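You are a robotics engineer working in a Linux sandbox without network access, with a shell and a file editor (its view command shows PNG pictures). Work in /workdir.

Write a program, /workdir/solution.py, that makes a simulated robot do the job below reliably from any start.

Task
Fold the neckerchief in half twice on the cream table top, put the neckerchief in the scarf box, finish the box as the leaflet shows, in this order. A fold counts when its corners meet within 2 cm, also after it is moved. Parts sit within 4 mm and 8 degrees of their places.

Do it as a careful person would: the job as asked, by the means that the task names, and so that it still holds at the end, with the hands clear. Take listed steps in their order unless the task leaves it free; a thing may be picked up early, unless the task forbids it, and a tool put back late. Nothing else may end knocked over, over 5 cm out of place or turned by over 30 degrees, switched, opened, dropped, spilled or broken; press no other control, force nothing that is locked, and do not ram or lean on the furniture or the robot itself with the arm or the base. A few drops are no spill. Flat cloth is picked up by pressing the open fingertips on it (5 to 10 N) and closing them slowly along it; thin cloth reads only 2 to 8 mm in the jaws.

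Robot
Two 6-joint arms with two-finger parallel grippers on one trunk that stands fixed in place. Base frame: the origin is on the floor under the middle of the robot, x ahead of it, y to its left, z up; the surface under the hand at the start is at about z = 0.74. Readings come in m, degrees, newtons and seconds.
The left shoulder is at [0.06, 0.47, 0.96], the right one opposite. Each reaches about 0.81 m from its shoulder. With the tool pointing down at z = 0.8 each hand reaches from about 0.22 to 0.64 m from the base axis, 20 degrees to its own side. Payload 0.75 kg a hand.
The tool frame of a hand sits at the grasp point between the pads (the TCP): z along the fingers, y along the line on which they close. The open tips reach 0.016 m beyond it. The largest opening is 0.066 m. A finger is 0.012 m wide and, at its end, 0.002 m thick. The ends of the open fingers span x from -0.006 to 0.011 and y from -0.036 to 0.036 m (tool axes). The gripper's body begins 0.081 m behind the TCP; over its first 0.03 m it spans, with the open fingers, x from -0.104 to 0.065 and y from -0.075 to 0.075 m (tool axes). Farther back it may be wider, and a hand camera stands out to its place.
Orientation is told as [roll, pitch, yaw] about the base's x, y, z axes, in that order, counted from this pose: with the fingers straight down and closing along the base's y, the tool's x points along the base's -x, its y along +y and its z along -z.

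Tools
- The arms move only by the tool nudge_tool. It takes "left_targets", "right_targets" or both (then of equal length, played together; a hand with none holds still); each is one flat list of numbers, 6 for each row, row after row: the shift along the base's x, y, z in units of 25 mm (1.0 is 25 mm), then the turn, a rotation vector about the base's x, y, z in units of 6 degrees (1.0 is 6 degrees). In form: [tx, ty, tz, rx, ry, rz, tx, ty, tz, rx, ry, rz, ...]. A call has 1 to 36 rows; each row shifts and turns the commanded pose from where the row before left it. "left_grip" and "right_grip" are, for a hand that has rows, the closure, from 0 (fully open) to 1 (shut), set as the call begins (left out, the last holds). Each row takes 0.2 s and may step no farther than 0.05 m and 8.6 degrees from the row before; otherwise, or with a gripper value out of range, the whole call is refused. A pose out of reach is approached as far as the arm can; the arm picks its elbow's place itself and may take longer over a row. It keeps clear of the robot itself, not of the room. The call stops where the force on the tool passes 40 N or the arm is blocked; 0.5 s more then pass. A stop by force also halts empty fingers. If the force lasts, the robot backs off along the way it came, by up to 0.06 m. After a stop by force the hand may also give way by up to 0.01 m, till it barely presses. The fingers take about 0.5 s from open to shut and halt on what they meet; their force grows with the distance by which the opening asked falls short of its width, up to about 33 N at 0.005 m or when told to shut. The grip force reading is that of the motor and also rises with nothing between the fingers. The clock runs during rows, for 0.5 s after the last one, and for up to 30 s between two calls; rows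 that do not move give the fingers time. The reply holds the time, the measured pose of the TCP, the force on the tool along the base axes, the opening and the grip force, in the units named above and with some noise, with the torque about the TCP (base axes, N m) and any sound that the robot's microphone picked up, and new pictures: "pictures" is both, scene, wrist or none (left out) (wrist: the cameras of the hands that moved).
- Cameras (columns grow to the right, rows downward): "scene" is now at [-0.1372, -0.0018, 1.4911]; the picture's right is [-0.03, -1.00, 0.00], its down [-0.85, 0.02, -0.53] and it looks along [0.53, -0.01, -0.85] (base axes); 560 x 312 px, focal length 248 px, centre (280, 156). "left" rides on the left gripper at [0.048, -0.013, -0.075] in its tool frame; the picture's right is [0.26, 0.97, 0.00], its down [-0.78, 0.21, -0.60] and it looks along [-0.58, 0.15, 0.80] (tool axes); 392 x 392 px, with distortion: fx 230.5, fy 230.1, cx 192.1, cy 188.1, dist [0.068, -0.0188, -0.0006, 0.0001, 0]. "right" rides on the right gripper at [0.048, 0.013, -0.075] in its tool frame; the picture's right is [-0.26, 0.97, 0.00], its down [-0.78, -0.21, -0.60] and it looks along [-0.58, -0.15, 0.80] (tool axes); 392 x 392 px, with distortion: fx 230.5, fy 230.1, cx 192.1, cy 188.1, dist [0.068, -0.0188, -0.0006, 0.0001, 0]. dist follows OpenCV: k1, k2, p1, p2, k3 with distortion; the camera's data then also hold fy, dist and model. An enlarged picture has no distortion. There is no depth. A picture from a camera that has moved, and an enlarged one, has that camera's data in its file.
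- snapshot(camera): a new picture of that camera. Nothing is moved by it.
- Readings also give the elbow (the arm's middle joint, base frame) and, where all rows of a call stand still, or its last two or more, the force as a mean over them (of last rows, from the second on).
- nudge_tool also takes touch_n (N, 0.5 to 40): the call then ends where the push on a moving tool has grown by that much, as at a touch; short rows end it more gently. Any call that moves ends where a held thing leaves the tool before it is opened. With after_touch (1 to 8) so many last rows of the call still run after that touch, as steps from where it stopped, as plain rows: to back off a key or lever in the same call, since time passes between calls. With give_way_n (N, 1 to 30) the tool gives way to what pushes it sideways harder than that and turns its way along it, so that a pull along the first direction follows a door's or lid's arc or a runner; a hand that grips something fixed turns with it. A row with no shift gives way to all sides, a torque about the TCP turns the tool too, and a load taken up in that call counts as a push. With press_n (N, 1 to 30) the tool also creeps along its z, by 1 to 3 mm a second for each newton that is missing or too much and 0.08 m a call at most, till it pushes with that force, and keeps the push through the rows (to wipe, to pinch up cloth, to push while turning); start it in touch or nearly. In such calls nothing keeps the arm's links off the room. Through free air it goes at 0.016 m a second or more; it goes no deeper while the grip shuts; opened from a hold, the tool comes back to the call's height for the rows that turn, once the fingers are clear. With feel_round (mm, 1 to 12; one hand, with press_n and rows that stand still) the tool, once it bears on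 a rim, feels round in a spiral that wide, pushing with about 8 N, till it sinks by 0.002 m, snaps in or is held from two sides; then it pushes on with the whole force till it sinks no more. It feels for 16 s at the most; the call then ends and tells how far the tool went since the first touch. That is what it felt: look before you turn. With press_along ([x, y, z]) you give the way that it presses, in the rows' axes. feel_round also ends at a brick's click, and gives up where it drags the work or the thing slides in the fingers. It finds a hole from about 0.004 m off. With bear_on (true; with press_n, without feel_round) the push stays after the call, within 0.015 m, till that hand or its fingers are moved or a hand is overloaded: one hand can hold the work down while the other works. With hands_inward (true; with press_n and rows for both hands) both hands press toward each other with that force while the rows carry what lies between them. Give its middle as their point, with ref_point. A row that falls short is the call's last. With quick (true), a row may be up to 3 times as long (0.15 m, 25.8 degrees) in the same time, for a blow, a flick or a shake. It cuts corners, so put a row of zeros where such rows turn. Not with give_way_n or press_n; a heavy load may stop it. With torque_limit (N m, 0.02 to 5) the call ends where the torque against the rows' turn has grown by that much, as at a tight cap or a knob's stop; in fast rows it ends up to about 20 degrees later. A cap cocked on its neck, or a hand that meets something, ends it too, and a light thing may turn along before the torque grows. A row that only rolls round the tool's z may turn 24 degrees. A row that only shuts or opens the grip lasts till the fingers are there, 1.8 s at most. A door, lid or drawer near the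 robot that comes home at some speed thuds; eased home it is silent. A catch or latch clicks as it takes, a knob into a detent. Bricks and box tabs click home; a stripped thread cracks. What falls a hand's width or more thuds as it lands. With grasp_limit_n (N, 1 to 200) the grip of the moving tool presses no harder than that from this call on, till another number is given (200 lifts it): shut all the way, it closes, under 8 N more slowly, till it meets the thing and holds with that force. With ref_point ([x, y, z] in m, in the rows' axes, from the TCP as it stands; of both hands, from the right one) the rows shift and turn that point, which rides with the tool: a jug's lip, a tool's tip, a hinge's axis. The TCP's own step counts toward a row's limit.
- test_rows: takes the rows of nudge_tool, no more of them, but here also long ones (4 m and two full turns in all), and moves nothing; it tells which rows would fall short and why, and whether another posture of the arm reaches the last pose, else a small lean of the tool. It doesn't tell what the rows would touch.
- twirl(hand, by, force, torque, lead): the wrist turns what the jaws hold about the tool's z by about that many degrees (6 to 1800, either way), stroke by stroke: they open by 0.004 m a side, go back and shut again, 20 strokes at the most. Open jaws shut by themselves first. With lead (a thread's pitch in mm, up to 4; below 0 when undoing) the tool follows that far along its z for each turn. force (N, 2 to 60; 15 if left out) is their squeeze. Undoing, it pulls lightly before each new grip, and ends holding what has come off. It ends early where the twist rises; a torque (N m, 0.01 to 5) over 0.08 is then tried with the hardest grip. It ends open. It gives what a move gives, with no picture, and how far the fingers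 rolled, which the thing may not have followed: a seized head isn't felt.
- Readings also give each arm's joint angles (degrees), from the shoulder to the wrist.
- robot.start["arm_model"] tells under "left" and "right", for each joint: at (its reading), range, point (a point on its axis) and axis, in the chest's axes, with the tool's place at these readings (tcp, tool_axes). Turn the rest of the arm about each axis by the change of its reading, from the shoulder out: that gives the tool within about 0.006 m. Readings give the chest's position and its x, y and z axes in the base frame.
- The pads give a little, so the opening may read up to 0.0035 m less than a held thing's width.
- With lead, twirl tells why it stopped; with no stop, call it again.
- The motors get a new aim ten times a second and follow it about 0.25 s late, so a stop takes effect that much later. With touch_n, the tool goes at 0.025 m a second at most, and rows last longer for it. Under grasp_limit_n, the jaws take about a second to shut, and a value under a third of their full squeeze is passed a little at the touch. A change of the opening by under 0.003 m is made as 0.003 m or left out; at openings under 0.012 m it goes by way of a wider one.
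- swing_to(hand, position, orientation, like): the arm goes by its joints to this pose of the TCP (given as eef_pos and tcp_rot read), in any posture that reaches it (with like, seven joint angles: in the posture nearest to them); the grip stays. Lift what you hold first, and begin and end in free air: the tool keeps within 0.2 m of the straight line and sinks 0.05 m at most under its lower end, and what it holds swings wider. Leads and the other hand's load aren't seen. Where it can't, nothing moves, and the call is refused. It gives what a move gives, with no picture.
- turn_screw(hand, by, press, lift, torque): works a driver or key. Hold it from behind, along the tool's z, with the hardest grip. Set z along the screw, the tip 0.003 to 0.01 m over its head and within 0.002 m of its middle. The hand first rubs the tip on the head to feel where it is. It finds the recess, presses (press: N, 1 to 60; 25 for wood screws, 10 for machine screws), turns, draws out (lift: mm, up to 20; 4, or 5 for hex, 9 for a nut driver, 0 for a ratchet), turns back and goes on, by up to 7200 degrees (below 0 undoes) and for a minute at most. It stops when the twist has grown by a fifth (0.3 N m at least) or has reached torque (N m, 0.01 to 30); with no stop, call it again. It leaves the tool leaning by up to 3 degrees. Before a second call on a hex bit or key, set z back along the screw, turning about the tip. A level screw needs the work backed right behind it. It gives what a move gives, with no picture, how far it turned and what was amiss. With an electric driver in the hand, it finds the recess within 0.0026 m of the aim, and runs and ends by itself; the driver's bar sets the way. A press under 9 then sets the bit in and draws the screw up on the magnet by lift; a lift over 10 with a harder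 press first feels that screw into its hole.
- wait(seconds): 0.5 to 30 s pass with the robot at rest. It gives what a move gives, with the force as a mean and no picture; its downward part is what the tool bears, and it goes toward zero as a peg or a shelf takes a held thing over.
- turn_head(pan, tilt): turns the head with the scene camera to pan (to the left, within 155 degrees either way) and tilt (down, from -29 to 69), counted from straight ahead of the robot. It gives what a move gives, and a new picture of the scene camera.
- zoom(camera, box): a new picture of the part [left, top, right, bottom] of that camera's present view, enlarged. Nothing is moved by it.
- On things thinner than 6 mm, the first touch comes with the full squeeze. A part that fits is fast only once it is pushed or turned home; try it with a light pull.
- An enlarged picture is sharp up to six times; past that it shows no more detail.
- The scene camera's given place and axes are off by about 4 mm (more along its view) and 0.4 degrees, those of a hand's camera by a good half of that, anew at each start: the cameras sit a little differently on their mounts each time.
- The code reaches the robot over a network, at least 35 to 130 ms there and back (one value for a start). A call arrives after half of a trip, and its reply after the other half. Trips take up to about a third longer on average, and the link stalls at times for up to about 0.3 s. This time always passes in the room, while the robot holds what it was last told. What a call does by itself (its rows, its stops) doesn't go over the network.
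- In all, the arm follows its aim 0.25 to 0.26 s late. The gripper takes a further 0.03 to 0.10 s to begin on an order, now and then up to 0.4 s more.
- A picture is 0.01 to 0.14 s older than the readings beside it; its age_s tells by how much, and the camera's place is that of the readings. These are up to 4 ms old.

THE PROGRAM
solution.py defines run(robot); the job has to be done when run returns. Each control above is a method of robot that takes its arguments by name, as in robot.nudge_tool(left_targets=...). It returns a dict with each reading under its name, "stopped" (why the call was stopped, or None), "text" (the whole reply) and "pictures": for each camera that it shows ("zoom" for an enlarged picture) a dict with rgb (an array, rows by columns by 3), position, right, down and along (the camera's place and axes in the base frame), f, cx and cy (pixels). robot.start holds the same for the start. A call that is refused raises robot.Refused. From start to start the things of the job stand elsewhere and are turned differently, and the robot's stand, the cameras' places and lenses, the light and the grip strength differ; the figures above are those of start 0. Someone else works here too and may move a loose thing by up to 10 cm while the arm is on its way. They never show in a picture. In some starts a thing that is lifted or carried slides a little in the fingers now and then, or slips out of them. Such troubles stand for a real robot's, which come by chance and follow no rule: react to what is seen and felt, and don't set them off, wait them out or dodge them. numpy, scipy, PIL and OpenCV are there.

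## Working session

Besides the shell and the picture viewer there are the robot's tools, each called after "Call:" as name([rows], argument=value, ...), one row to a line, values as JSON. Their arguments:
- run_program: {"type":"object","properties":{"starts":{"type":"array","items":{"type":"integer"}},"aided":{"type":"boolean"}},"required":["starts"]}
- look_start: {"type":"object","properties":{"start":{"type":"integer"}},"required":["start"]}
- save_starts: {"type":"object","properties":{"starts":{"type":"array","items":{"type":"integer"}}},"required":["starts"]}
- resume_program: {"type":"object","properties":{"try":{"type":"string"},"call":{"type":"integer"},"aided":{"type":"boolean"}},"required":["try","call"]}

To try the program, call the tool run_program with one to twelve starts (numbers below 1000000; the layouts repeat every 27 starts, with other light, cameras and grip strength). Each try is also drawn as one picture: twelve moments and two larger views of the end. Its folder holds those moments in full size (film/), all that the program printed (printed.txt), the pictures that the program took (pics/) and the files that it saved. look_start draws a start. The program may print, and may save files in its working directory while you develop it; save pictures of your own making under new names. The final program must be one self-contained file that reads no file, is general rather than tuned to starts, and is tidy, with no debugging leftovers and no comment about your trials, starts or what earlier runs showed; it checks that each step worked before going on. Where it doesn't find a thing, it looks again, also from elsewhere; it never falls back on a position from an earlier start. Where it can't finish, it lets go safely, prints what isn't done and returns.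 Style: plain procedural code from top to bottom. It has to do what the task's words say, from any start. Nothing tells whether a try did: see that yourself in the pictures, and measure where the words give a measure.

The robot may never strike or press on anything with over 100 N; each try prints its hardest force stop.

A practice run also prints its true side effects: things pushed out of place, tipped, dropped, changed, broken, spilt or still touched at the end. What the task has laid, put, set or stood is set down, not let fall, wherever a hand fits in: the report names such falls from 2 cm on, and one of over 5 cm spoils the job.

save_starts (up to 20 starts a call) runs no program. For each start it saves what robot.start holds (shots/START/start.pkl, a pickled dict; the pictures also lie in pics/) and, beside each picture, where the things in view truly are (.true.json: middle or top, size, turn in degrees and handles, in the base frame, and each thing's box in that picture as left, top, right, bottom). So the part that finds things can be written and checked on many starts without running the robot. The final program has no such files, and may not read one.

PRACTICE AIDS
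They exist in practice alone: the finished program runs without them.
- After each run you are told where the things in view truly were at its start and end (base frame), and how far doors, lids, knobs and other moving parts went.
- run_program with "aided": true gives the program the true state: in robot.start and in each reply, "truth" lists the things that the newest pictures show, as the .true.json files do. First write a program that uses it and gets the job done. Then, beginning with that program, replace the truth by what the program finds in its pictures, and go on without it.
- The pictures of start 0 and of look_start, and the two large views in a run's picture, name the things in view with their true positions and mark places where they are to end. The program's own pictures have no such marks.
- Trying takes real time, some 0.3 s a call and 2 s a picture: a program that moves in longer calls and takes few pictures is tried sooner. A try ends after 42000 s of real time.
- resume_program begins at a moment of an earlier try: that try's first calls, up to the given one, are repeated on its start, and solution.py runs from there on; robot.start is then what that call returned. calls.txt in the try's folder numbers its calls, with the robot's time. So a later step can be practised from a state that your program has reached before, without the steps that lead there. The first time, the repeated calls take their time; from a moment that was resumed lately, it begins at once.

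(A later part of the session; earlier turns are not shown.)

```bash
cd /workdir; cat dev/p7c_job.py; cat dev/m_all.py
```

```text
# ---------------------------------------------------------------- the neckerchief, from the heap into the box

def edge_pair(corners):
    """Pinches (xy, yaw, lean) for both hands at the two ends of one edge, and the way in which the cloth lies from it;
    None if there are none."""
    ways, best = [way for sheet in corners for way in (sheet, flipped(sheet))], (20.0, None)
    for left, right in ((left, right) for left in ways for right in ways if left[0, 1] > right[0, 1]):
        way = unit(right[0] - left[0])
        if 0.3 < dist(left[0], right[0]) < 0.41 and left[2] @ right[2] > 0.5 and min(left[1] @ way, -right[1] @ way) > 0.8:
            spots, total = {}, 4 * (1 + way[1])
            for hand, sheet in zip(HANDS, (left, right)):
                xy = on_sheet(sheet, CORNER_HOLD)
                cost, yaw, lean = pinch_choice(hand, xy, sheet[1], wrap(bearing(sheet[1]) - 90, 180))
                spots[hand], total = (xy, yaw, lean), total + cost
            best = min(best, (total, (spots, left[2])), key=lambda choice: choice[0])
    return best[1]


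def spread_by_edge(plan, spots, inward):
    if not pinch_pair(plan, spots, False):
        return False
    line = bearing(spots["left"][0] - spots["right"][0])
    yaws = {hand: 180 * round((yaw + 90 - line) / 180) for hand, (_, yaw, _) in spots.items()}
    half = hang_taut(yaws, 0.338)
    return half is not None and lay_flat(half, yaws, inward @ heading(line - 90) > 0)


def spread_from_heap(plan, failures, turn_over):
    """Each hand turns so that the edge between them runs straight. Which edge that is at the older hold shows in the length:
    a pinch gathers up some of the edge along which it closes."""
    holds = hang_by_two_corners(plan, failures, turn_over)
    if holds is None:
        return False
    kept, last = holds

    def yaws(sense):
        return {hold["hand"]: hold["twist"] - SIDE[hold["hand"]] * 90 + 45 * way for hold, way in ((kept, sense), (last, last["sense"]))}
    sense, longer = SIDE[kept["hand"]], 0.035 * last["across"]
    half = hang_taut(yaws(sense), 0.35 + longer)
    if half is not None and kept["sense"] * np.sign(0.324 + longer - 2 * half) != sense:
        sense = -sense
        half = hang_taut(yaws(sense), 0.35 + longer)
    note("SENSE", kept["hand"], sense * SIDE[kept["hand"]], last["sense"] * SIDE[last["hand"]], last["across"], yaws(sense))
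    return half is not None and lay_flat(half, yaws(sense), True)


def cloth_astray():
    """Whether much of the cloth lies on the box or the lid, or away from the middle of the table."""
    cartons = np.vstack([carton_blocks(name) for name in SHAPES])
    return len(W["cloth"]) > 0 and np.mean([abs(xy[1] - cloth_middle()) > 0.3 or xy[0] > 0.7 or clearance([above(xy, 0.0)], cartons) < 0
                                            for xy in W["cloth"]]) > 0.3


def fetch_cloth(attempt):
    """Pinches the cloth where it lies, clear of the box's walls, and lifts it to the middle of the table."""
    middle, box = np.median(W["cloth"], axis=0), flat_frame(W["box"])
    hand = "right" if middle[1] < cloth_middle() else "left"
    in_box = np.abs(apply(np.linalg.inv(box), np.c_[W["cloth"], np.zeros(len(W["cloth"]))])[:, :2] - [-0.029, 0]).max(1) < 0.085
    for k in np.argsort(np.linalg.norm(W["cloth"] - middle, axis=1))[attempt % 3:]:
        xy, way = W["cloth"][k], W["box"][2] + 45 * (attempt % 4 // 2) + 90 * (attempt % 2)
        cost, yaw, lean = (0, wrap(way, 180), 0) if in_box[k] and hand == "right" else pinch_choice(hand, xy, heading(way))
        if cost < 3:
            hover({hand: (xy, yaw, lean)})
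            way = [(*xy, 0.25, yaw), (*(xy + unit(shoulder(hand)[:2] - xy) * 0.05), 0.42, yaw),
                   (0.36, cloth_middle() + SIDE[hand] * 0.1, 0.4, outward(hand, (0.36, 0)))]
            return pinch({hand: (xy, yaw, lean)}, 0.005, False) and haul({hand: way})
    return False


def fold_point(plan, sheets, i):
    """Where the i-th line of nodes goes round the fold, and how much longer the print makes the half under it."""
    j = max(j for k, j in sheets if k == i and j < 3)
    inner = on_sheet(sheets[i, j], NODES[[i, j]])
    rest = cloth_ends(plan, inner, sheets[i, j][2])
    point = inner + unit(sheets[i, j][2]) * rest
    return point, CLOTH - NODES[j] - rest - dist(point, on_sheet(sheets[i, 0], (NODES[i], 0)))


def lower_stripe_shows(plan, corner, u, v):
    """Whether white shows outside the upper layer's stripe at a corner, which is then short or tucked in."""
    uv, inner = patch((-0.015, 0.024), (-0.015, 0.024)), cv2.erode(cloth_outline(plan)[1], np.ones((5, 5)))
    return plan_sample(plan, plan["ink"] * inner, corner + uv[uv.min(1) < 0.008] @ [u, v]).max() > 0.55


def read_fold(plan, edges):
    """Of a cloth that is well folded once: the middles of its open edge and of its fold, and the way from the fold to
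    that edge. Otherwise None."""
    needed = (0, 0), (3, 0), (6, 0), (3, 1)
    edge = next((edge for edge in edges if all(node in edge for node in needed) and edge[3, 0][2][0] < -0.9), None)
    if edge is None or not 0.45 < share_covered(plan) < 0.58:
        return None
    ends = [(i, on_sheet(edge[i, 0], (u, 0)), way * edge[i, 0][1], edge[i, 0][2]) for i, u, way in ((0, 0, 1), (6, CLOTH, -1))]
    aside = 0                               # toward the middle of the lower layer
    for i, corner, u, v in ends:
        step, shear, longer = overhang(plan, corner, -v, u), overhang(plan, corner, -u, v), fold_point(plan, edge, i)[1]
        note("ONCE", np.array([step, shear, longer, lower_stripe_shows(plan, corner, u, v) / 1000]) * 1000)
        if lower_stripe_shows(plan, corner, u, v) or not (-0.008 < step < 0.013 and shear < 0.01 and -0.005 < longer < 0.026):
            return None
        aside -= 0.4 * shear * u
    for hand, (_, corner, u, v), most in zip(HANDS, sorted(ends, key=lambda end: end[1][1]), (0.0085, 0.012)):
        if edge_heights(hand, corner, v, u)[0] > most:      # a corner that curls up would tuck in, or stand off
            return None
    sheet = edge_middle(plan, edge)
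    middle = on_sheet(sheet, (CLOTH / 2 + aside @ sheet[1], 0))
    return middle, fold_point(plan, edge, 3)[0], heading(bearing(sheet[1] * np.sign(sheet[1][1])) - 90)


def read_square(plan, sheets):
    """Of a cloth that is well folded twice: its sheets, told so that v runs toward the last fold. Otherwise None.

    The lowest corner is hidden. It is short of the others if the first fold stands up as a loop, which narrows the square.
    """
    if not all(node in sheets for node in ((0, 0), (0, 1), (1, 0), (1, 1))) or not 0.21 < share_covered(plan) < 0.31:
        return None
    turned = {(j, i): flipped(sheet) for (i, j), sheet in sheets.items()}
    sheets, turned = sorted((sheets, turned), key=lambda told: -np.linalg.det(told[1, 1][1:]))
    corner, u, v = sheets[0, 0]
    juts = overhang(plan, corner, -u, v), overhang(plan, corner, -v, u)
    longer = fold_point(plan, sheets, 1)[1], fold_point(plan, turned, 1)[1]
    note("TWICE", np.array([*juts, *longer]) * 1000, share_covered(plan))
    if not (corners_meet(juts) and juts[1] < 0.007 and -0.015 < longer[0] < 0.022 and -0.014 < longer[1] < 0.02):
        if abs(wrap(bearing(-v) - 85)) < 15: edge_heights("right", corner, u, v)  # DEV
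        return None
    curl, loop = edge_heights("right", corner, u, v)
    return sheets if corners_meet(juts, curl) and loop < 0.022 else None


def box_square(plan, sheets, attempt):
    """Takes the square next to its closed corner, which stands a little off the table, and draws it into the box."""
    sheet = sheets.get((2, 2), sheets[1, 1])
    inner = on_sheet(sheet, (CLOTH / 2 - (0.031, 0.019, 0.049)[attempt % 3], 0.15))
    target = inner + unit(sheet[2]) * (cloth_ends(plan, inner, sheet[2]) - 0.014)
    box = locate_carton("box")[0]
    W["box"] = W["box"] if box is None else box
    return scoop(target, bearing(-sheet[2]) - 15) and draw_into_box(bearing(on_sheet(sheet, (CLOTH / 4, CLOTH / 4)) - target))


def cloth_boxed():
    """Whether the cloth lies folded in its compartment."""
    inside = [clearance([above(xy, 0.0)], carton_blocks("box")) < 0 for xy in W["cloth"]]
    square = square_in_box() if np.sum(inside) > 0.6 * len(inside) else None
    if square is None:
        return False
    meet("BOXED")
    shift, turned = square
    return CLOTH / 4 * abs(heading(turned)).sum() + abs(shift @ flat_frame(W["box"])[:2, :2]).max() < COMPARTMENT_HALF + 0.035


def next_step(done, failures):
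    """Looks at the cloth and gives what comes next for it: a function and its arguments.

    `done` lists the earlier steps, of which the last so many were failures.
    """
    def fresh(step, times=2):
        return [other for other in done if other is not uncurl_corners][-times:] != [step] * times
    if cloth_astray():
        return fetch_cloth, done.count(fetch_cloth)
    plan = see_cloth()
    corners = [sheet for sheet, _ in find_corners(plan, 0.4)]
    edges = by_edges(flat_part(plan, corners))
    note("NODES", len(corners), len(edges[0]))
    true_state(plan)  # DEV
    square = read_square(plan, edges[0]) if fresh(box_square, 4) else None
    if square is not None:
        return box_square, plan, square, done.count(box_square)
    fold = read_fold(plan, edges) if fresh(second_fold) else None
    if fold is not None:
        return second_fold, plan, *fold
    if len(edges[0]) >= 35:
        if any(tucked_under(plan, sheet) for sheet in far_corners(edges).values()):
            note("TUCKED")
            return spread_from_heap, plan, failures, True
        spots = middle_spots(plan, edges) if fresh(first_fold) else None
        uncurled = next((k for k, step in enumerate(done[::-1]) if step is not uncurl_corners), len(done))
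        if spots is not None and (uncurled == 0 or uncurled < 4 and not failures):
            return uncurl_corners, plan, far_corners(edges), uncurled
        if spots is not None:
            return first_fold, plan, spots
    pair = edge_pair(corners) if fresh(spread_by_edge) and share_covered(plan) > 0.62 else None
    if pair is not None:
        return spread_by_edge, plan, *pair
    return spread_from_heap, plan, failures, False


PATIENCE = 6500                             # seconds after which no more folding is begun


def fold_into_box():
    """Spreads and folds the cloth, anew whenever a fold is not good enough, till it lies folded in the box."""
    done, failures = [], 0
    while W["reply"]["time_s"] < PATIENCE and failures < 16:
        try:
            clear_the_table()
            mark("look")
            if cloth_boxed():
                return
            step, *arguments = next_step(done, failures)
            if W["reply"]["time_s"] > OPT["until"]: break  # DEV
            if step is box_square and W["reply"]["time_s"] < OPT["box"]: note("STEP", "GOOD"); step, arguments = spread_from_heap, [arguments[0], 0, False]  # DEV
            done.append(step)
            note("STEP", step.__name__)
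            failures = 0 if step(*arguments) else failures + 1
        except (Trouble, W["robot"].Refused) as trouble:
            note("TROUBLE", trouble, where())
            failures += 1
            unload()
        put_down()
    raise Trouble("the neckerchief is not folded and in the box")
OPT.update(until=1350,box=1000,gifts=0)
def run(robot):
    V=[]
    def stage(f,*a):
        try: f(*a); note('DONE',f.__name__,*a); return True
        except Exception as e:
            note('EXC',f.__name__,repr(e)[:200],where())
            try: put_down()
            except Exception as e: note('EXC2',repr(e)[:200],where())
    if begin(robot) and not stage(calibrate): return
    if stage(fold_into_box) and W['reply']['time_s']<OPT['gifts']:
        mark('gifts')
        stage(pack_gifts)
        park(*HANDS); V.append(look_at(carton_corners('box',W['box']),.02)); meet('END'); mark('lid')
        stage(close_box); park(*HANDS)
    dump('x',V)
    if 'MOCK' not in globals(): W['robot'].turn_head(pan=0,tilt=-25)
```

```bash
cd /workdir; cat dev/p1_core.py; cat dev/p8_dev.py
```

```text
"""Folds the neckerchief twice, packs it and five small gifts into the scarf box, and puts the lid on.

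All lengths are in metres in the base frame and all angles in degrees, joint angles (radians) apart.
"""
import cv2
import numpy as np
from scipy.ndimage import map_coordinates
from scipy.optimize import least_squares
from scipy.spatial import ConvexHull
from scipy.spatial.transform import Rotation

HANDS = ("left", "right")
SIDE = {"left": 1, "right": -1}
OTHER = {"left": "right", "right": "left"}
JOINTS = [0, 1, 3, 4, 5, 6]                 # the third of the seven readings is no joint
UP = np.array([0.0, 0.0, 1.0])
FINGERS_DOWN = np.diag([-1.0, 1.0, -1.0])
TIP = 0.016                                 # fingertips beyond the TCP
JAWS = 0.066                                # widest opening

W = {}                                      # the robot, its last reply and all that has been measured


class Trouble(Exception):
    """A step that cannot be finished."""


# ---------------------------------------------------------------- geometry

def unit(v):
    v = np.asarray(v, float)
    return v / max(np.linalg.norm(v), 1e-12)


def dist(a, b):
    return float(np.linalg.norm(np.asarray(a, float) - np.asarray(b, float)))


def wrap(angle, period=360.0):
    return (angle + period / 2) % period - period / 2


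def heading(angle):
    return np.array([np.cos(np.radians(angle)), np.sin(np.radians(angle))])


def bearing(v):
    return float(np.degrees(np.arctan2(v[1], v[0])))


def turn(rotvec):
    return cv2.Rodrigues(np.asarray(rotvec, float))[0]


def turn_of(matrix):
    return Rotation.from_matrix(matrix).as_rotvec()


def frame(position, rotation=None):
    T = np.eye(4)
    T[:3, 3] = position
    if rotation is not None:
        T[:3, :3] = rotation
    return T


def apply(T, points):
    return np.asarray(points, float) @ T[:3, :3].T + T[:3, 3]


def shifted(T, by):
    return frame(T[:3, 3] + by, T[:3, :3])


def above(xy, height):
    """The point that lies `height` over the table at xy."""
    return np.array([xy[0], xy[1], W["table"] + height])


def flat_frame(place, height=0.0):
    """The frame of a thing that lies level at place = (x, y, yaw)."""
    return frame(above(place, height), turn(UP * np.radians(place[2])))


def tool_pose(point, yaw, lean=0.0, toward=None, depth=TIP):
    """The TCP pose that has the point `depth` along the fingers at `point`.

    The jaws close across the direction `yaw`; the fingers lean by `lean` toward the direction `toward`.
    """
    axis = np.append(heading((yaw if toward is None else toward) - 90), 0)
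    R = turn(axis * np.radians(lean)) @ turn(UP * np.radians(yaw)) @ FINGERS_DOWN
    return frame(np.asarray(point, float) - depth * R[:, 2], R)


def between(A, B, t):
    R = turn(t * turn_of(B[:3, :3] @ A[:3, :3].T)) @ A[:3, :3]
    return frame(A[:3, 3] * (1 - t) + B[:3, 3] * t, R)


def gap(A, B):
    """The distance and the angle between two poses."""
    return dist(A[:3, 3], B[:3, 3]), float(np.degrees(np.linalg.norm(turn_of(B[:3, :3] @ A[:3, :3].T))))


# ---------------------------------------------------------------- the arms

def load_arms(start):
    chest = np.array(start["chest position"])
    for hand in HANDS:
        model = start["arm_model"][hand]
        W[hand] = {
            "at": np.radians(model["at"])[JOINTS],
            "range": np.radians(model["range"])[JOINTS],
            "axes": np.array([unit(model["axis"][j]) for j in JOINTS]),
            "points": np.array(model["point"])[JOINTS] + chest,
            "tool": frame(model["tcp"] + chest, Rotation.from_matrix(np.array(model["tool_axes"]).T).as_matrix()),
            "offsets": np.zeros(6),         # true joint angles minus their readings
            "base": np.eye(4),              # true place of the whole arm, from its given one
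            "mount": np.eye(4),             # true place of the hand's camera, from its given one
        }


def chain(hand, q):
    """The tool pose at the joint angles q, with each joint's axis and a point on it."""
    arm, T, axes, points = W[hand], np.eye(4), [], []
    for axis, point, angle in zip(arm["axes"], arm["points"], q - arm["at"]):
        axes.append(T[:3, :3] @ axis)
        points.append(apply(T, point))
        R = turn(axis * angle)
        T = T @ frame(point - R @ point, R)
    return T @ arm["tool"], np.array(axes), np.array(points)


def shoulder(hand):
    return W[hand]["points"][1]


def outward(hand, point):
    """The direction from the hand's shoulder to a point."""
    return bearing(np.asarray(point)[:2] - shoulder(hand)[:2])


def solve_arm(hand, goal, seed=None, margin=3.0):
    """True joint angles, elbow up, that give the pose; None if the arm cannot take it."""
    goal = np.linalg.inv(W[hand]["base"]) @ goal
    if seed is None:
        waist = np.radians(outward(hand, goal[:3, 3] - 0.2 * goal[:3, 2])) * W[hand]["axes"][0][2]
        q = np.array([waist, 0.3, 1.4, 0.0, 1.2, 0.0])
        T, axes, _ = chain(hand, q)
        x = turn(np.cross(goal[:3, 2], T[:3, 2])) @ goal[:3, 0]
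        q[5] = np.arctan2(np.cross(T[:3, 0], x) @ axes[5], T[:3, 0] @ x)
    else:
        q = np.array(seed)
    for _ in range(40):
        T, axes, points = chain(hand, q)
        error = np.r_[goal[:3, 3] - T[:3, 3], 0.2 * turn_of(goal[:3, :3] @ T[:3, :3].T)]
        if np.linalg.norm(error) < 2e-5:
            break
        J = np.vstack([np.cross(axes, T[:3, 3] - points).T, 0.2 * axes.T])
        step = np.linalg.solve(J.T @ J + 1e-5 * np.eye(6), J.T @ error)
        q += step * min(1.0, 0.3 / np.abs(step).max())
    else:
        return None
    if seed is None:
        q[5] = wrap(q[5], 2 * np.pi)
    low, high = W[hand]["range"].T
    room = np.radians(margin)
    if (q < low + room).any() or (q > high - room).any():
        return None
    if q[2] < np.radians(20) + room or q[2] > np.radians(155):
        return None                         # stretched or folded up
    if margin >= 0 and (q[4] < np.radians(12) or abs(q[3]) > np.radians(100)):
        return None                         # close to a wrist flip
    return q


def reaches(hand, *poses, margin=3.0):
    """Whether the arm can pass through these poses, one after the other."""
    q = None
    for T in poses:
        q = solve_arm(hand, T, q, margin)
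        if q is None:
            return False
    return True


def read_joints(hand, reply=None):
    return np.radians((reply or W["reply"])[hand + "_joint angles"])[JOINTS]


def read_pose(hand, reply=None):
    reply = reply or W["reply"]
    R = Rotation.from_euler("xyz", reply[hand + "_tcp_rot"], degrees=True).as_matrix()
    return frame(reply[hand + "_eef_pos"], R @ FINGERS_DOWN)


def correction(hand, q, errors):
    """What takes a pose as read at the joint readings q to the true one."""
    return errors["base"] @ chain(hand, q + errors["offsets"])[0] @ np.linalg.inv(chain(hand, q)[0])


def pose(hand):
    """The true pose of the TCP."""
    return correction(hand, read_joints(hand), W[hand]) @ read_pose(hand)


def tips(hand):
    return apply(pose(hand), [0, 0, TIP])


def yaw_of(hand):
    """The yaw that the hand has once its lean is taken out, within half a turn of the way from its shoulder."""
    R = pose(hand)[:3, :3]
    R = turn(unit(np.cross(R[:, 2], -UP)) * np.arccos(np.clip(-R[2, 2], -1, 1))) @ R
    out = outward(hand, tips(hand))
    return out + wrap(bearing(-R[:, 0]) - out)


def opening(hand):
    return W["reply"][hand + "_grip_width"]


# ---------------------------------------------------------------- moving

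def nudge(rows, grips=None, **options):
    """One call of nudge_tool. rows: for each hand (n, 6) steps in metres and radians; grips: openings."""
    scale = np.array([1 / 0.025] * 3 + [np.degrees(1) / 6] * 3)
    for hand, steps in rows.items():
        options[hand + "_targets"] = (np.asarray(steps, float) * scale).ravel().tolist()
    for hand, width in (grips or {}).items():
        options[hand + "_grip"] = float(np.clip(1 - width / JAWS, 0, 1))
    W["reply"] = W["robot"].nudge_tool(**options)
    return W["reply"]


def still(hands, count=1, grips=None, **options):
    return nudge({hand: np.zeros((count, 6)) for hand in hands}, grips, **options)


def play(postures, rest=0, grips=None, **options):
    """Takes the arms through true joint angles, one set a row, and then rests for some rows."""
    rows = {}
    for hand, path in postures.items():
        poses = [chain(hand, q - W[hand]["offsets"])[0] for q in path]
        poses.insert(0, chain(hand, read_joints(hand))[0])
        poses[0][:3, 3] = read_pose(hand)[:3, 3]
        rows[hand] = [np.r_[B[:3, 3] - A[:3, 3], turn_of(B[:3, :3] @ A[:3, :3].T)] for A, B in zip(poses, poses[1:])]
        rows[hand] += [np.zeros(6)] * rest
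    count = len(next(iter(rows.values())))
    calls = -(-count // 36)
    for k, part in enumerate(np.array_split(np.arange(count), calls)):
        chosen = {key: value for key, value in options.items() if key != "pictures" or k == calls - 1}
        reply = nudge({hand: [steps[i] for i in part] for hand, steps in rows.items()}, grips, **chosen)
        if reply["stopped"]:
            break
    return reply


def posture(hand):
    return read_joints(hand) + W[hand]["offsets"]


def glide(paths, step=0.03, swivel=7.0, **options):
    """Moves each hand along straight lines through its list of poses; the hands keep time."""
    now = {hand: pose(hand) for hand in paths}
    postures = {hand: [posture(hand)] for hand in paths}
    for goals in zip(*paths.values()):
        gaps = [gap(now[hand], goal) for hand, goal in zip(paths, goals)]
        count = int(np.ceil(max(max(d / step, a / swivel, 0.01) for d, a in gaps)))
        for hand, goal in zip(paths, goals):
            for i in range(1, count + 1):
                q = solve_arm(hand, between(now[hand], goal, i / count), postures[hand][-1], margin=-3.0)
                if q is None:
                    raise Trouble(f"the {hand} arm cannot follow its path")
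                postures[hand].append(q)
            now[hand] = goal
    return play({hand: path[1:] for hand, path in postures.items()}, **options)


def swing(goals, step=0.04, **options):
    """Moves the hands by their joints to these poses, never lower on the way than at the lower end."""
    ends = {}
    for hand, goal in goals.items():
        ends[hand] = solve_arm(hand, goal, margin=0.0)
        if ends[hand] is None:
            raise Trouble(f"the {hand} arm cannot reach {np.round(goal[:3, 3], 2)}")
    t = np.linspace(0, 1, 25)[:, None]
    count = 1
    for hand, end in ends.items():
        poses = [chain(hand, q)[0] for q in posture(hand) * (1 - t) + end * t]
        pace = max(max(d / step, a / 7.5) for d, a in map(gap, poses, poses[1:]))
        count = max(count, int(np.ceil(pace * (12 if options.get("quick") else 24))))
    postures = {}
    for hand, end in ends.items():
        t = np.linspace(0, 1, count + 1)[1:, None]
        floor = min(pose(hand)[2, 3], goals[hand][2, 3])
        postures[hand] = []
        for q in posture(hand) * (1 - t) + end * t:
            T = W[hand]["base"] @ chain(hand, q)[0]
            raised = solve_arm(hand, shifted(T, UP * (floor - T[2, 3])), q, -3.0) if T[2, 3] < floor else None
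            postures[hand].append(q if raised is None else raised)
    return play(postures, **options)


def cross_wrist(hand, pitch):
    """Bends the wrist through its straight position to this angle, while the fingertips keep their place."""
    q = posture(hand)
    place = apply(chain(hand, q)[0], [0, 0, TIP]) + 0.01 * UP
    q[4] = np.radians(pitch)
    for _ in range(10):
        T, axes, points = chain(hand, q)
        tip = apply(T, [0, 0, TIP])
        q[:3] += np.linalg.solve(np.cross(axes[:3], tip - points[:3]).T, place - tip)
    q -= W[hand]["offsets"]
    T = chain(hand, q)[0]
    angles = Rotation.from_matrix(T[:3, :3] @ FINGERS_DOWN).as_euler("xyz", degrees=True)
    W["reply"] = W["robot"].swing_to(hand=hand, position=T[:3, 3].tolist(), orientation=angles.tolist(),
                                     like=np.insert(np.degrees(q), 2, 0).tolist())


def uncross_wrists(hands):
    for hand in hands:
        if posture(hand)[4] < 0:
            cross_wrist(hand, 25)


def settle(goals, within=0.002, tries=3, **options):
    """Corrects what sag and friction have left between the hands and their goals."""
    for _ in range(tries):
        off = [hand for hand in goals if gap(pose(hand), goals[hand])[0] > within]
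        if not off:
            break
        glide({hand: [goals[hand]] for hand in off}, step=0.01, rest=1, **options)


def rest_pose(hand):
    return tool_pose(shoulder(hand) + [0.24, 0.2 * SIDE[hand], 0.06], 0)


def park(*hands, **options):
    """Takes the hands up and out to the sides, where they hide nothing from the head camera."""
    hands = [hand for hand in hands if gap(pose(hand), rest_pose(hand))[0] > 0.03]
    low = {hand: [shifted(pose(hand), UP * (W["table"] + 0.13 - tips(hand)[2]))]
           for hand in hands if tips(hand)[2] < W["table"] + 0.11}
    low = {hand: path for hand, path in low.items() if reaches(hand, pose(hand), *path, margin=-3.0)}
    if low:
        glide(low)
    uncross_wrists(hands)
    if hands:
        swing({hand: rest_pose(hand) for hand in hands}, quick=True, **options)


# ---------------------------------------------------------------- the cameras

def given_frame(picture):
    axes = np.stack([picture["right"], picture["down"], picture["along"]], 1)
    return frame(picture["position"], Rotation.from_matrix(axes).as_matrix())


def view_of(picture, camera):
    """A picture together with the true place of its camera."""
    view = {"rgb": picture["rgb"], "camera": camera, "given": given_frame(picture), "dist": picture.get("dist"),
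            "f": np.array([picture["f"], picture.get("fy", picture["f"])]),
            "centre": np.array([picture["cx"], picture["cy"]])}
    if camera != "scene":
        view["q"] = read_joints(camera)
        view["tool"] = pose(camera)
        view["opening"] = opening(camera)
    view["T"] = camera_frame(view, W[camera])
    return view


def camera_frame(view, errors):
    T = view["given"] @ errors["mount"]
    return T if view["camera"] == "scene" else correction(view["camera"], view["q"], errors) @ T


def distort(view, xy):
    if view["dist"] is None:
        return xy
    k1, k2, p1, p2, k3 = view["dist"]
    x, y = xy[..., 0], xy[..., 1]
    r = np.minimum(x * x + y * y, 2.5)
    gain = 1 + k1 * r + k2 * r ** 2 + k3 * r ** 3
    return np.stack([x * gain + 2 * p1 * x * y + p2 * (r + 2 * x * x),
                     y * gain + p1 * (r + 2 * y * y) + 2 * p2 * x * y], -1)


def project(view, points, T=None):
    """Pixel coordinates of points; the middle of the first pixel is (0.5, 0.5)."""
    T = view["T"] if T is None else T
    local = (np.asarray(points, float) - T[:3, 3]) @ T[:3, :3]
    return distort(view, local[..., :2] / np.maximum(local[..., 2:], 1e-3)) * view["f"] + view["centre"]


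def rays(view, pixels):
    seen = (np.asarray(pixels, float) - view["centre"]) / view["f"]
    xy = seen.copy()
    for _ in range(6):
        xy += seen - distort(view, xy)
    return np.concatenate([xy, np.ones_like(xy[..., :1])], -1) @ view["T"][:3, :3].T


def on_level(view, pixels, height):
    """Where the rays through these pixels pass at `height` over the table."""
    way, eye = rays(view, pixels), view["T"][:3, 3]
    return eye + way * ((W["table"] + height - eye[2]) / np.minimum(way[..., 2:], -1e-3))


def sample(image, pixels):
    return map_coordinates(image, [pixels[..., 1] - 0.5, pixels[..., 0] - 0.5], order=1, mode="nearest")


def in_picture(view, pixels, border=1):
    rows, columns = view["rgb"].shape[:2]
    return ((pixels > border) & (pixels < np.array([columns, rows]) - border)).all(-1)


def look():
    W["overview"] = view_of(W["robot"].snapshot(camera="scene")["pictures"]["scene"], "scene")
    return W["overview"]


def look_at(points, border=0.02):
    """An enlarged picture from the head camera that shows these points and a border round them."""
    wide = W["overview"]
    points = np.atleast_2d(points)
    pixels = project(wide, np.vstack([points + d for d in np.vstack([np.eye(3), -np.eye(3)]) * border]))
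    size = np.array(wide["rgb"].shape[1::-1])
    half = size / 2 * np.clip((np.ptp(pixels, axis=0) / size).max(), 1 / 6, 0.9)
    middle = np.clip((pixels.min(0) + pixels.max(0)) / 2, half, size - half)
    box = np.round(np.r_[middle - half, middle + half]).astype(int).tolist()
    return view_of(W["robot"].zoom(camera="scene", box=box)["pictures"]["zoom"], "scene")


def hand_view(hand):
    """The picture that came with the last reply, or a new one."""
    pictures = W["reply"]["pictures"]
    return view_of((pictures if hand in pictures else W["robot"].snapshot(camera=hand)["pictures"])[hand], hand)


def plan_of(view, low, high, height, cell):
    """The picture redrawn from above at `height` over the table: rows go with x, columns with y."""
    x, y = np.meshgrid(np.arange(low[0], high[0], cell), np.arange(low[1], high[1], cell), indexing="ij")
    pixels = project(view, np.stack([x, y, np.full_like(x, W["table"] + height)], -1))
    where = (pixels - 0.5).astype(np.float32)
    return cv2.remap(view["rgb"], where[..., 0], where[..., 1], cv2.INTER_LINEAR), in_picture(view, pixels)


def learn_tint(view):
    """Notes the colour of the cream table top in this camera: colours are told relative to it."""
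    rgb, seen = plan_of(view, (0.25, -0.6), (0.7, 0.6), 0.0, 0.005)
    colours = rgb[seen].astype(float)
    light = colours[:, 1] > 0.7 * np.percentile(colours[:, 1], 90)
    W[view["camera"]]["tint"] = np.median(colours[light], 0)


def colour(view, rgb=None, blur=0.8):
    """Redness, blueness and lightness (logarithms; the table top has zero of each)."""
    rgb = cv2.GaussianBlur((view["rgb"] if rgb is None else rgb).astype(np.float32), (0, 0), blur)
    tint = W[view["camera"]]["tint"]
    r, g, b = np.moveaxis(np.log(rgb / tint + 0.04), -1, 0) - np.log(1.04)
    return r - g, b - g, np.maximum(np.maximum(r, g), b)


def navy(view, rgb=None):
    red, blue, light = colour(view, rgb)
    return (blue - red > 0.4) & (red < 0.05) & (blue > 0.25) & (light < -0.1)


# ======== development only
import pickle, base64, zlib, time
np.set_printoptions(precision=3, suppress=True, linewidth=200)
LOG = open("log.txt", "w")
CALLS = [0]; CPU = [0]
def note(*a):
    print("%.0f #%d" % (W["reply"]["time_s"], CALLS[0]), *a, file=LOG, flush=True)
class Tap:
    def __init__(self, robot): self._r = robot; self.start = robot.start; self.Refused = robot.Refused
    def __getattr__(self, name):
        def call(**kw):
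            cpu = time.process_time() - CPU[0]; r = getattr(self._r, name)(**kw); CALLS[0] += 1; CPU[0] = time.process_time()
            if kw.get('quick'): note('quick rows', len(kw.get('left_targets', kw.get('right_targets'))) // 6, 'took %.2f cpu %.2f' % (r['time_s'] - W['reply']['time_s'], cpu))
            if r.get("truth"):
                for t in r["truth"]: TRUTH[t["name"] + ("" if "centre" in t else " top")] = t
            if r.get("stopped") and "as much as was asked" not in r["stopped"] or "short" in r["text"]:
                note("!!", name, r.get("stopped"), [l for l in r["text"].split("\n") if "short" in l])
            for l in r["text"].split("\n"):
                if "sound" in l or "hear" in l: note("~~", l)
            return r
        return call
TRUTH = {}
def mark(name):
    if "MOCK" in globals(): return
    pickle.dump(({k: v for k, v in W.items() if k != "robot" and isinstance(k, str)}, CALLS[0]), open("mark_%03d_%s.pkl" % (CALLS[0], name), "wb"))
    note("MARK", name, CALLS[0])
def dump(name, obj):
    pickle.dump((obj, {k: v for k, v in W.items() if k != "robot" and isinstance(k, str)}, dict(TRUTH)), open("%03d_%s.pkl" % (CALLS[0], name), "wb"))
def begin(robot):
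    if STATE:
        st = robot.start
        key = min(STATE, key=lambda k: abs(k[-1] - st.get("time_s", k[-1])) + (np.abs(np.array(k[:-1]) - st["left_joint angles"]).sum() if "left_joint angles" in st else 0))
        state, n = pickle.loads(zlib.decompress(base64.b64decode(STATE[key])))
        W.update(state); W["robot"] = Tap(robot); CALLS[0] = n; W["reply"]["pictures"] = {}
        if "left_eef_pos" in robot.start: W["reply"] = robot.start
        note("resumed", n, list(st)[:6]); look()
        return False
    W.update(robot=Tap(robot), reply=robot.start, table=0.74, scene={"mount": np.eye(4)})
    load_arms(robot.start)
    return True
def oc(tag=''):
    look()
    if 'neckerchief' not in TRUTH: return None
    t=TRUTH['neckerchief']; note(tag,np.array(t['own_corners']).ravel(),t['lies_open']); return np.array(t['own_corners'])
def st(tag,h):
    r=W['reply']; note(tag,tips(h),r[h+'_ft_force'],r[h+'_grip_width'],r[h+'_gripper_force'])
PEEK=[0]
def peek(tag,hands):
    if PEEK[0]:
        for h in hands: dump("peek_%s_%s"%(tag,h),hand_view(h))
def meet(tag):
    c=oc(tag)
    if c is not None:
        d=sorted((round(1000*dist(c[i],c[j])),i,j) for i in range(4) for j in range(i)); note(tag,'MEET',d[:2],'max',d[-1][0])
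    return c
OFFSET={'left':0,'right':0}
def hanging(tag):
    c=oc()
    if c is None: return
    for h in HANDS:
        t=tips(h); k=np.argsort(abs(c[:,1]-t[1]))[:2]; note(tag,h,k,[(c[i]-t)*1000 for i in sorted(k)])
OPT={}
import os
def pick(options):
    k=len(os.listdir('/workdir/runs')); note('PICK',k,options[k%len(options)]); return options[k%len(options)]
C0=[None]
def drawn(tag):
    c=oc()
    if c is not None and C0[0] is not None: note('DRAWN',tag,((c-C0[0])[:,1]*1000).round())
SHOTS=[]
def where():
    import traceback, sys
    return '<'.join(f.name for f in traceback.extract_tb(sys.exc_info()[2])[::-1])
def true_state(plan):
    c=meet('STATE'); dump('state',plan['view'])
    if c is None: return 'open'
    d=sorted(dist(c[i],c[j]) for i in range(4) for j in range(i))
    if d[-1]<.02: return 'twice'
    o=TRUTH['neckerchief']['lies_open']
    if d[1]<.02 and .34<d[2] and d[-1]<.42 and .42<o<.58: return 'once'
    return 'open'
```

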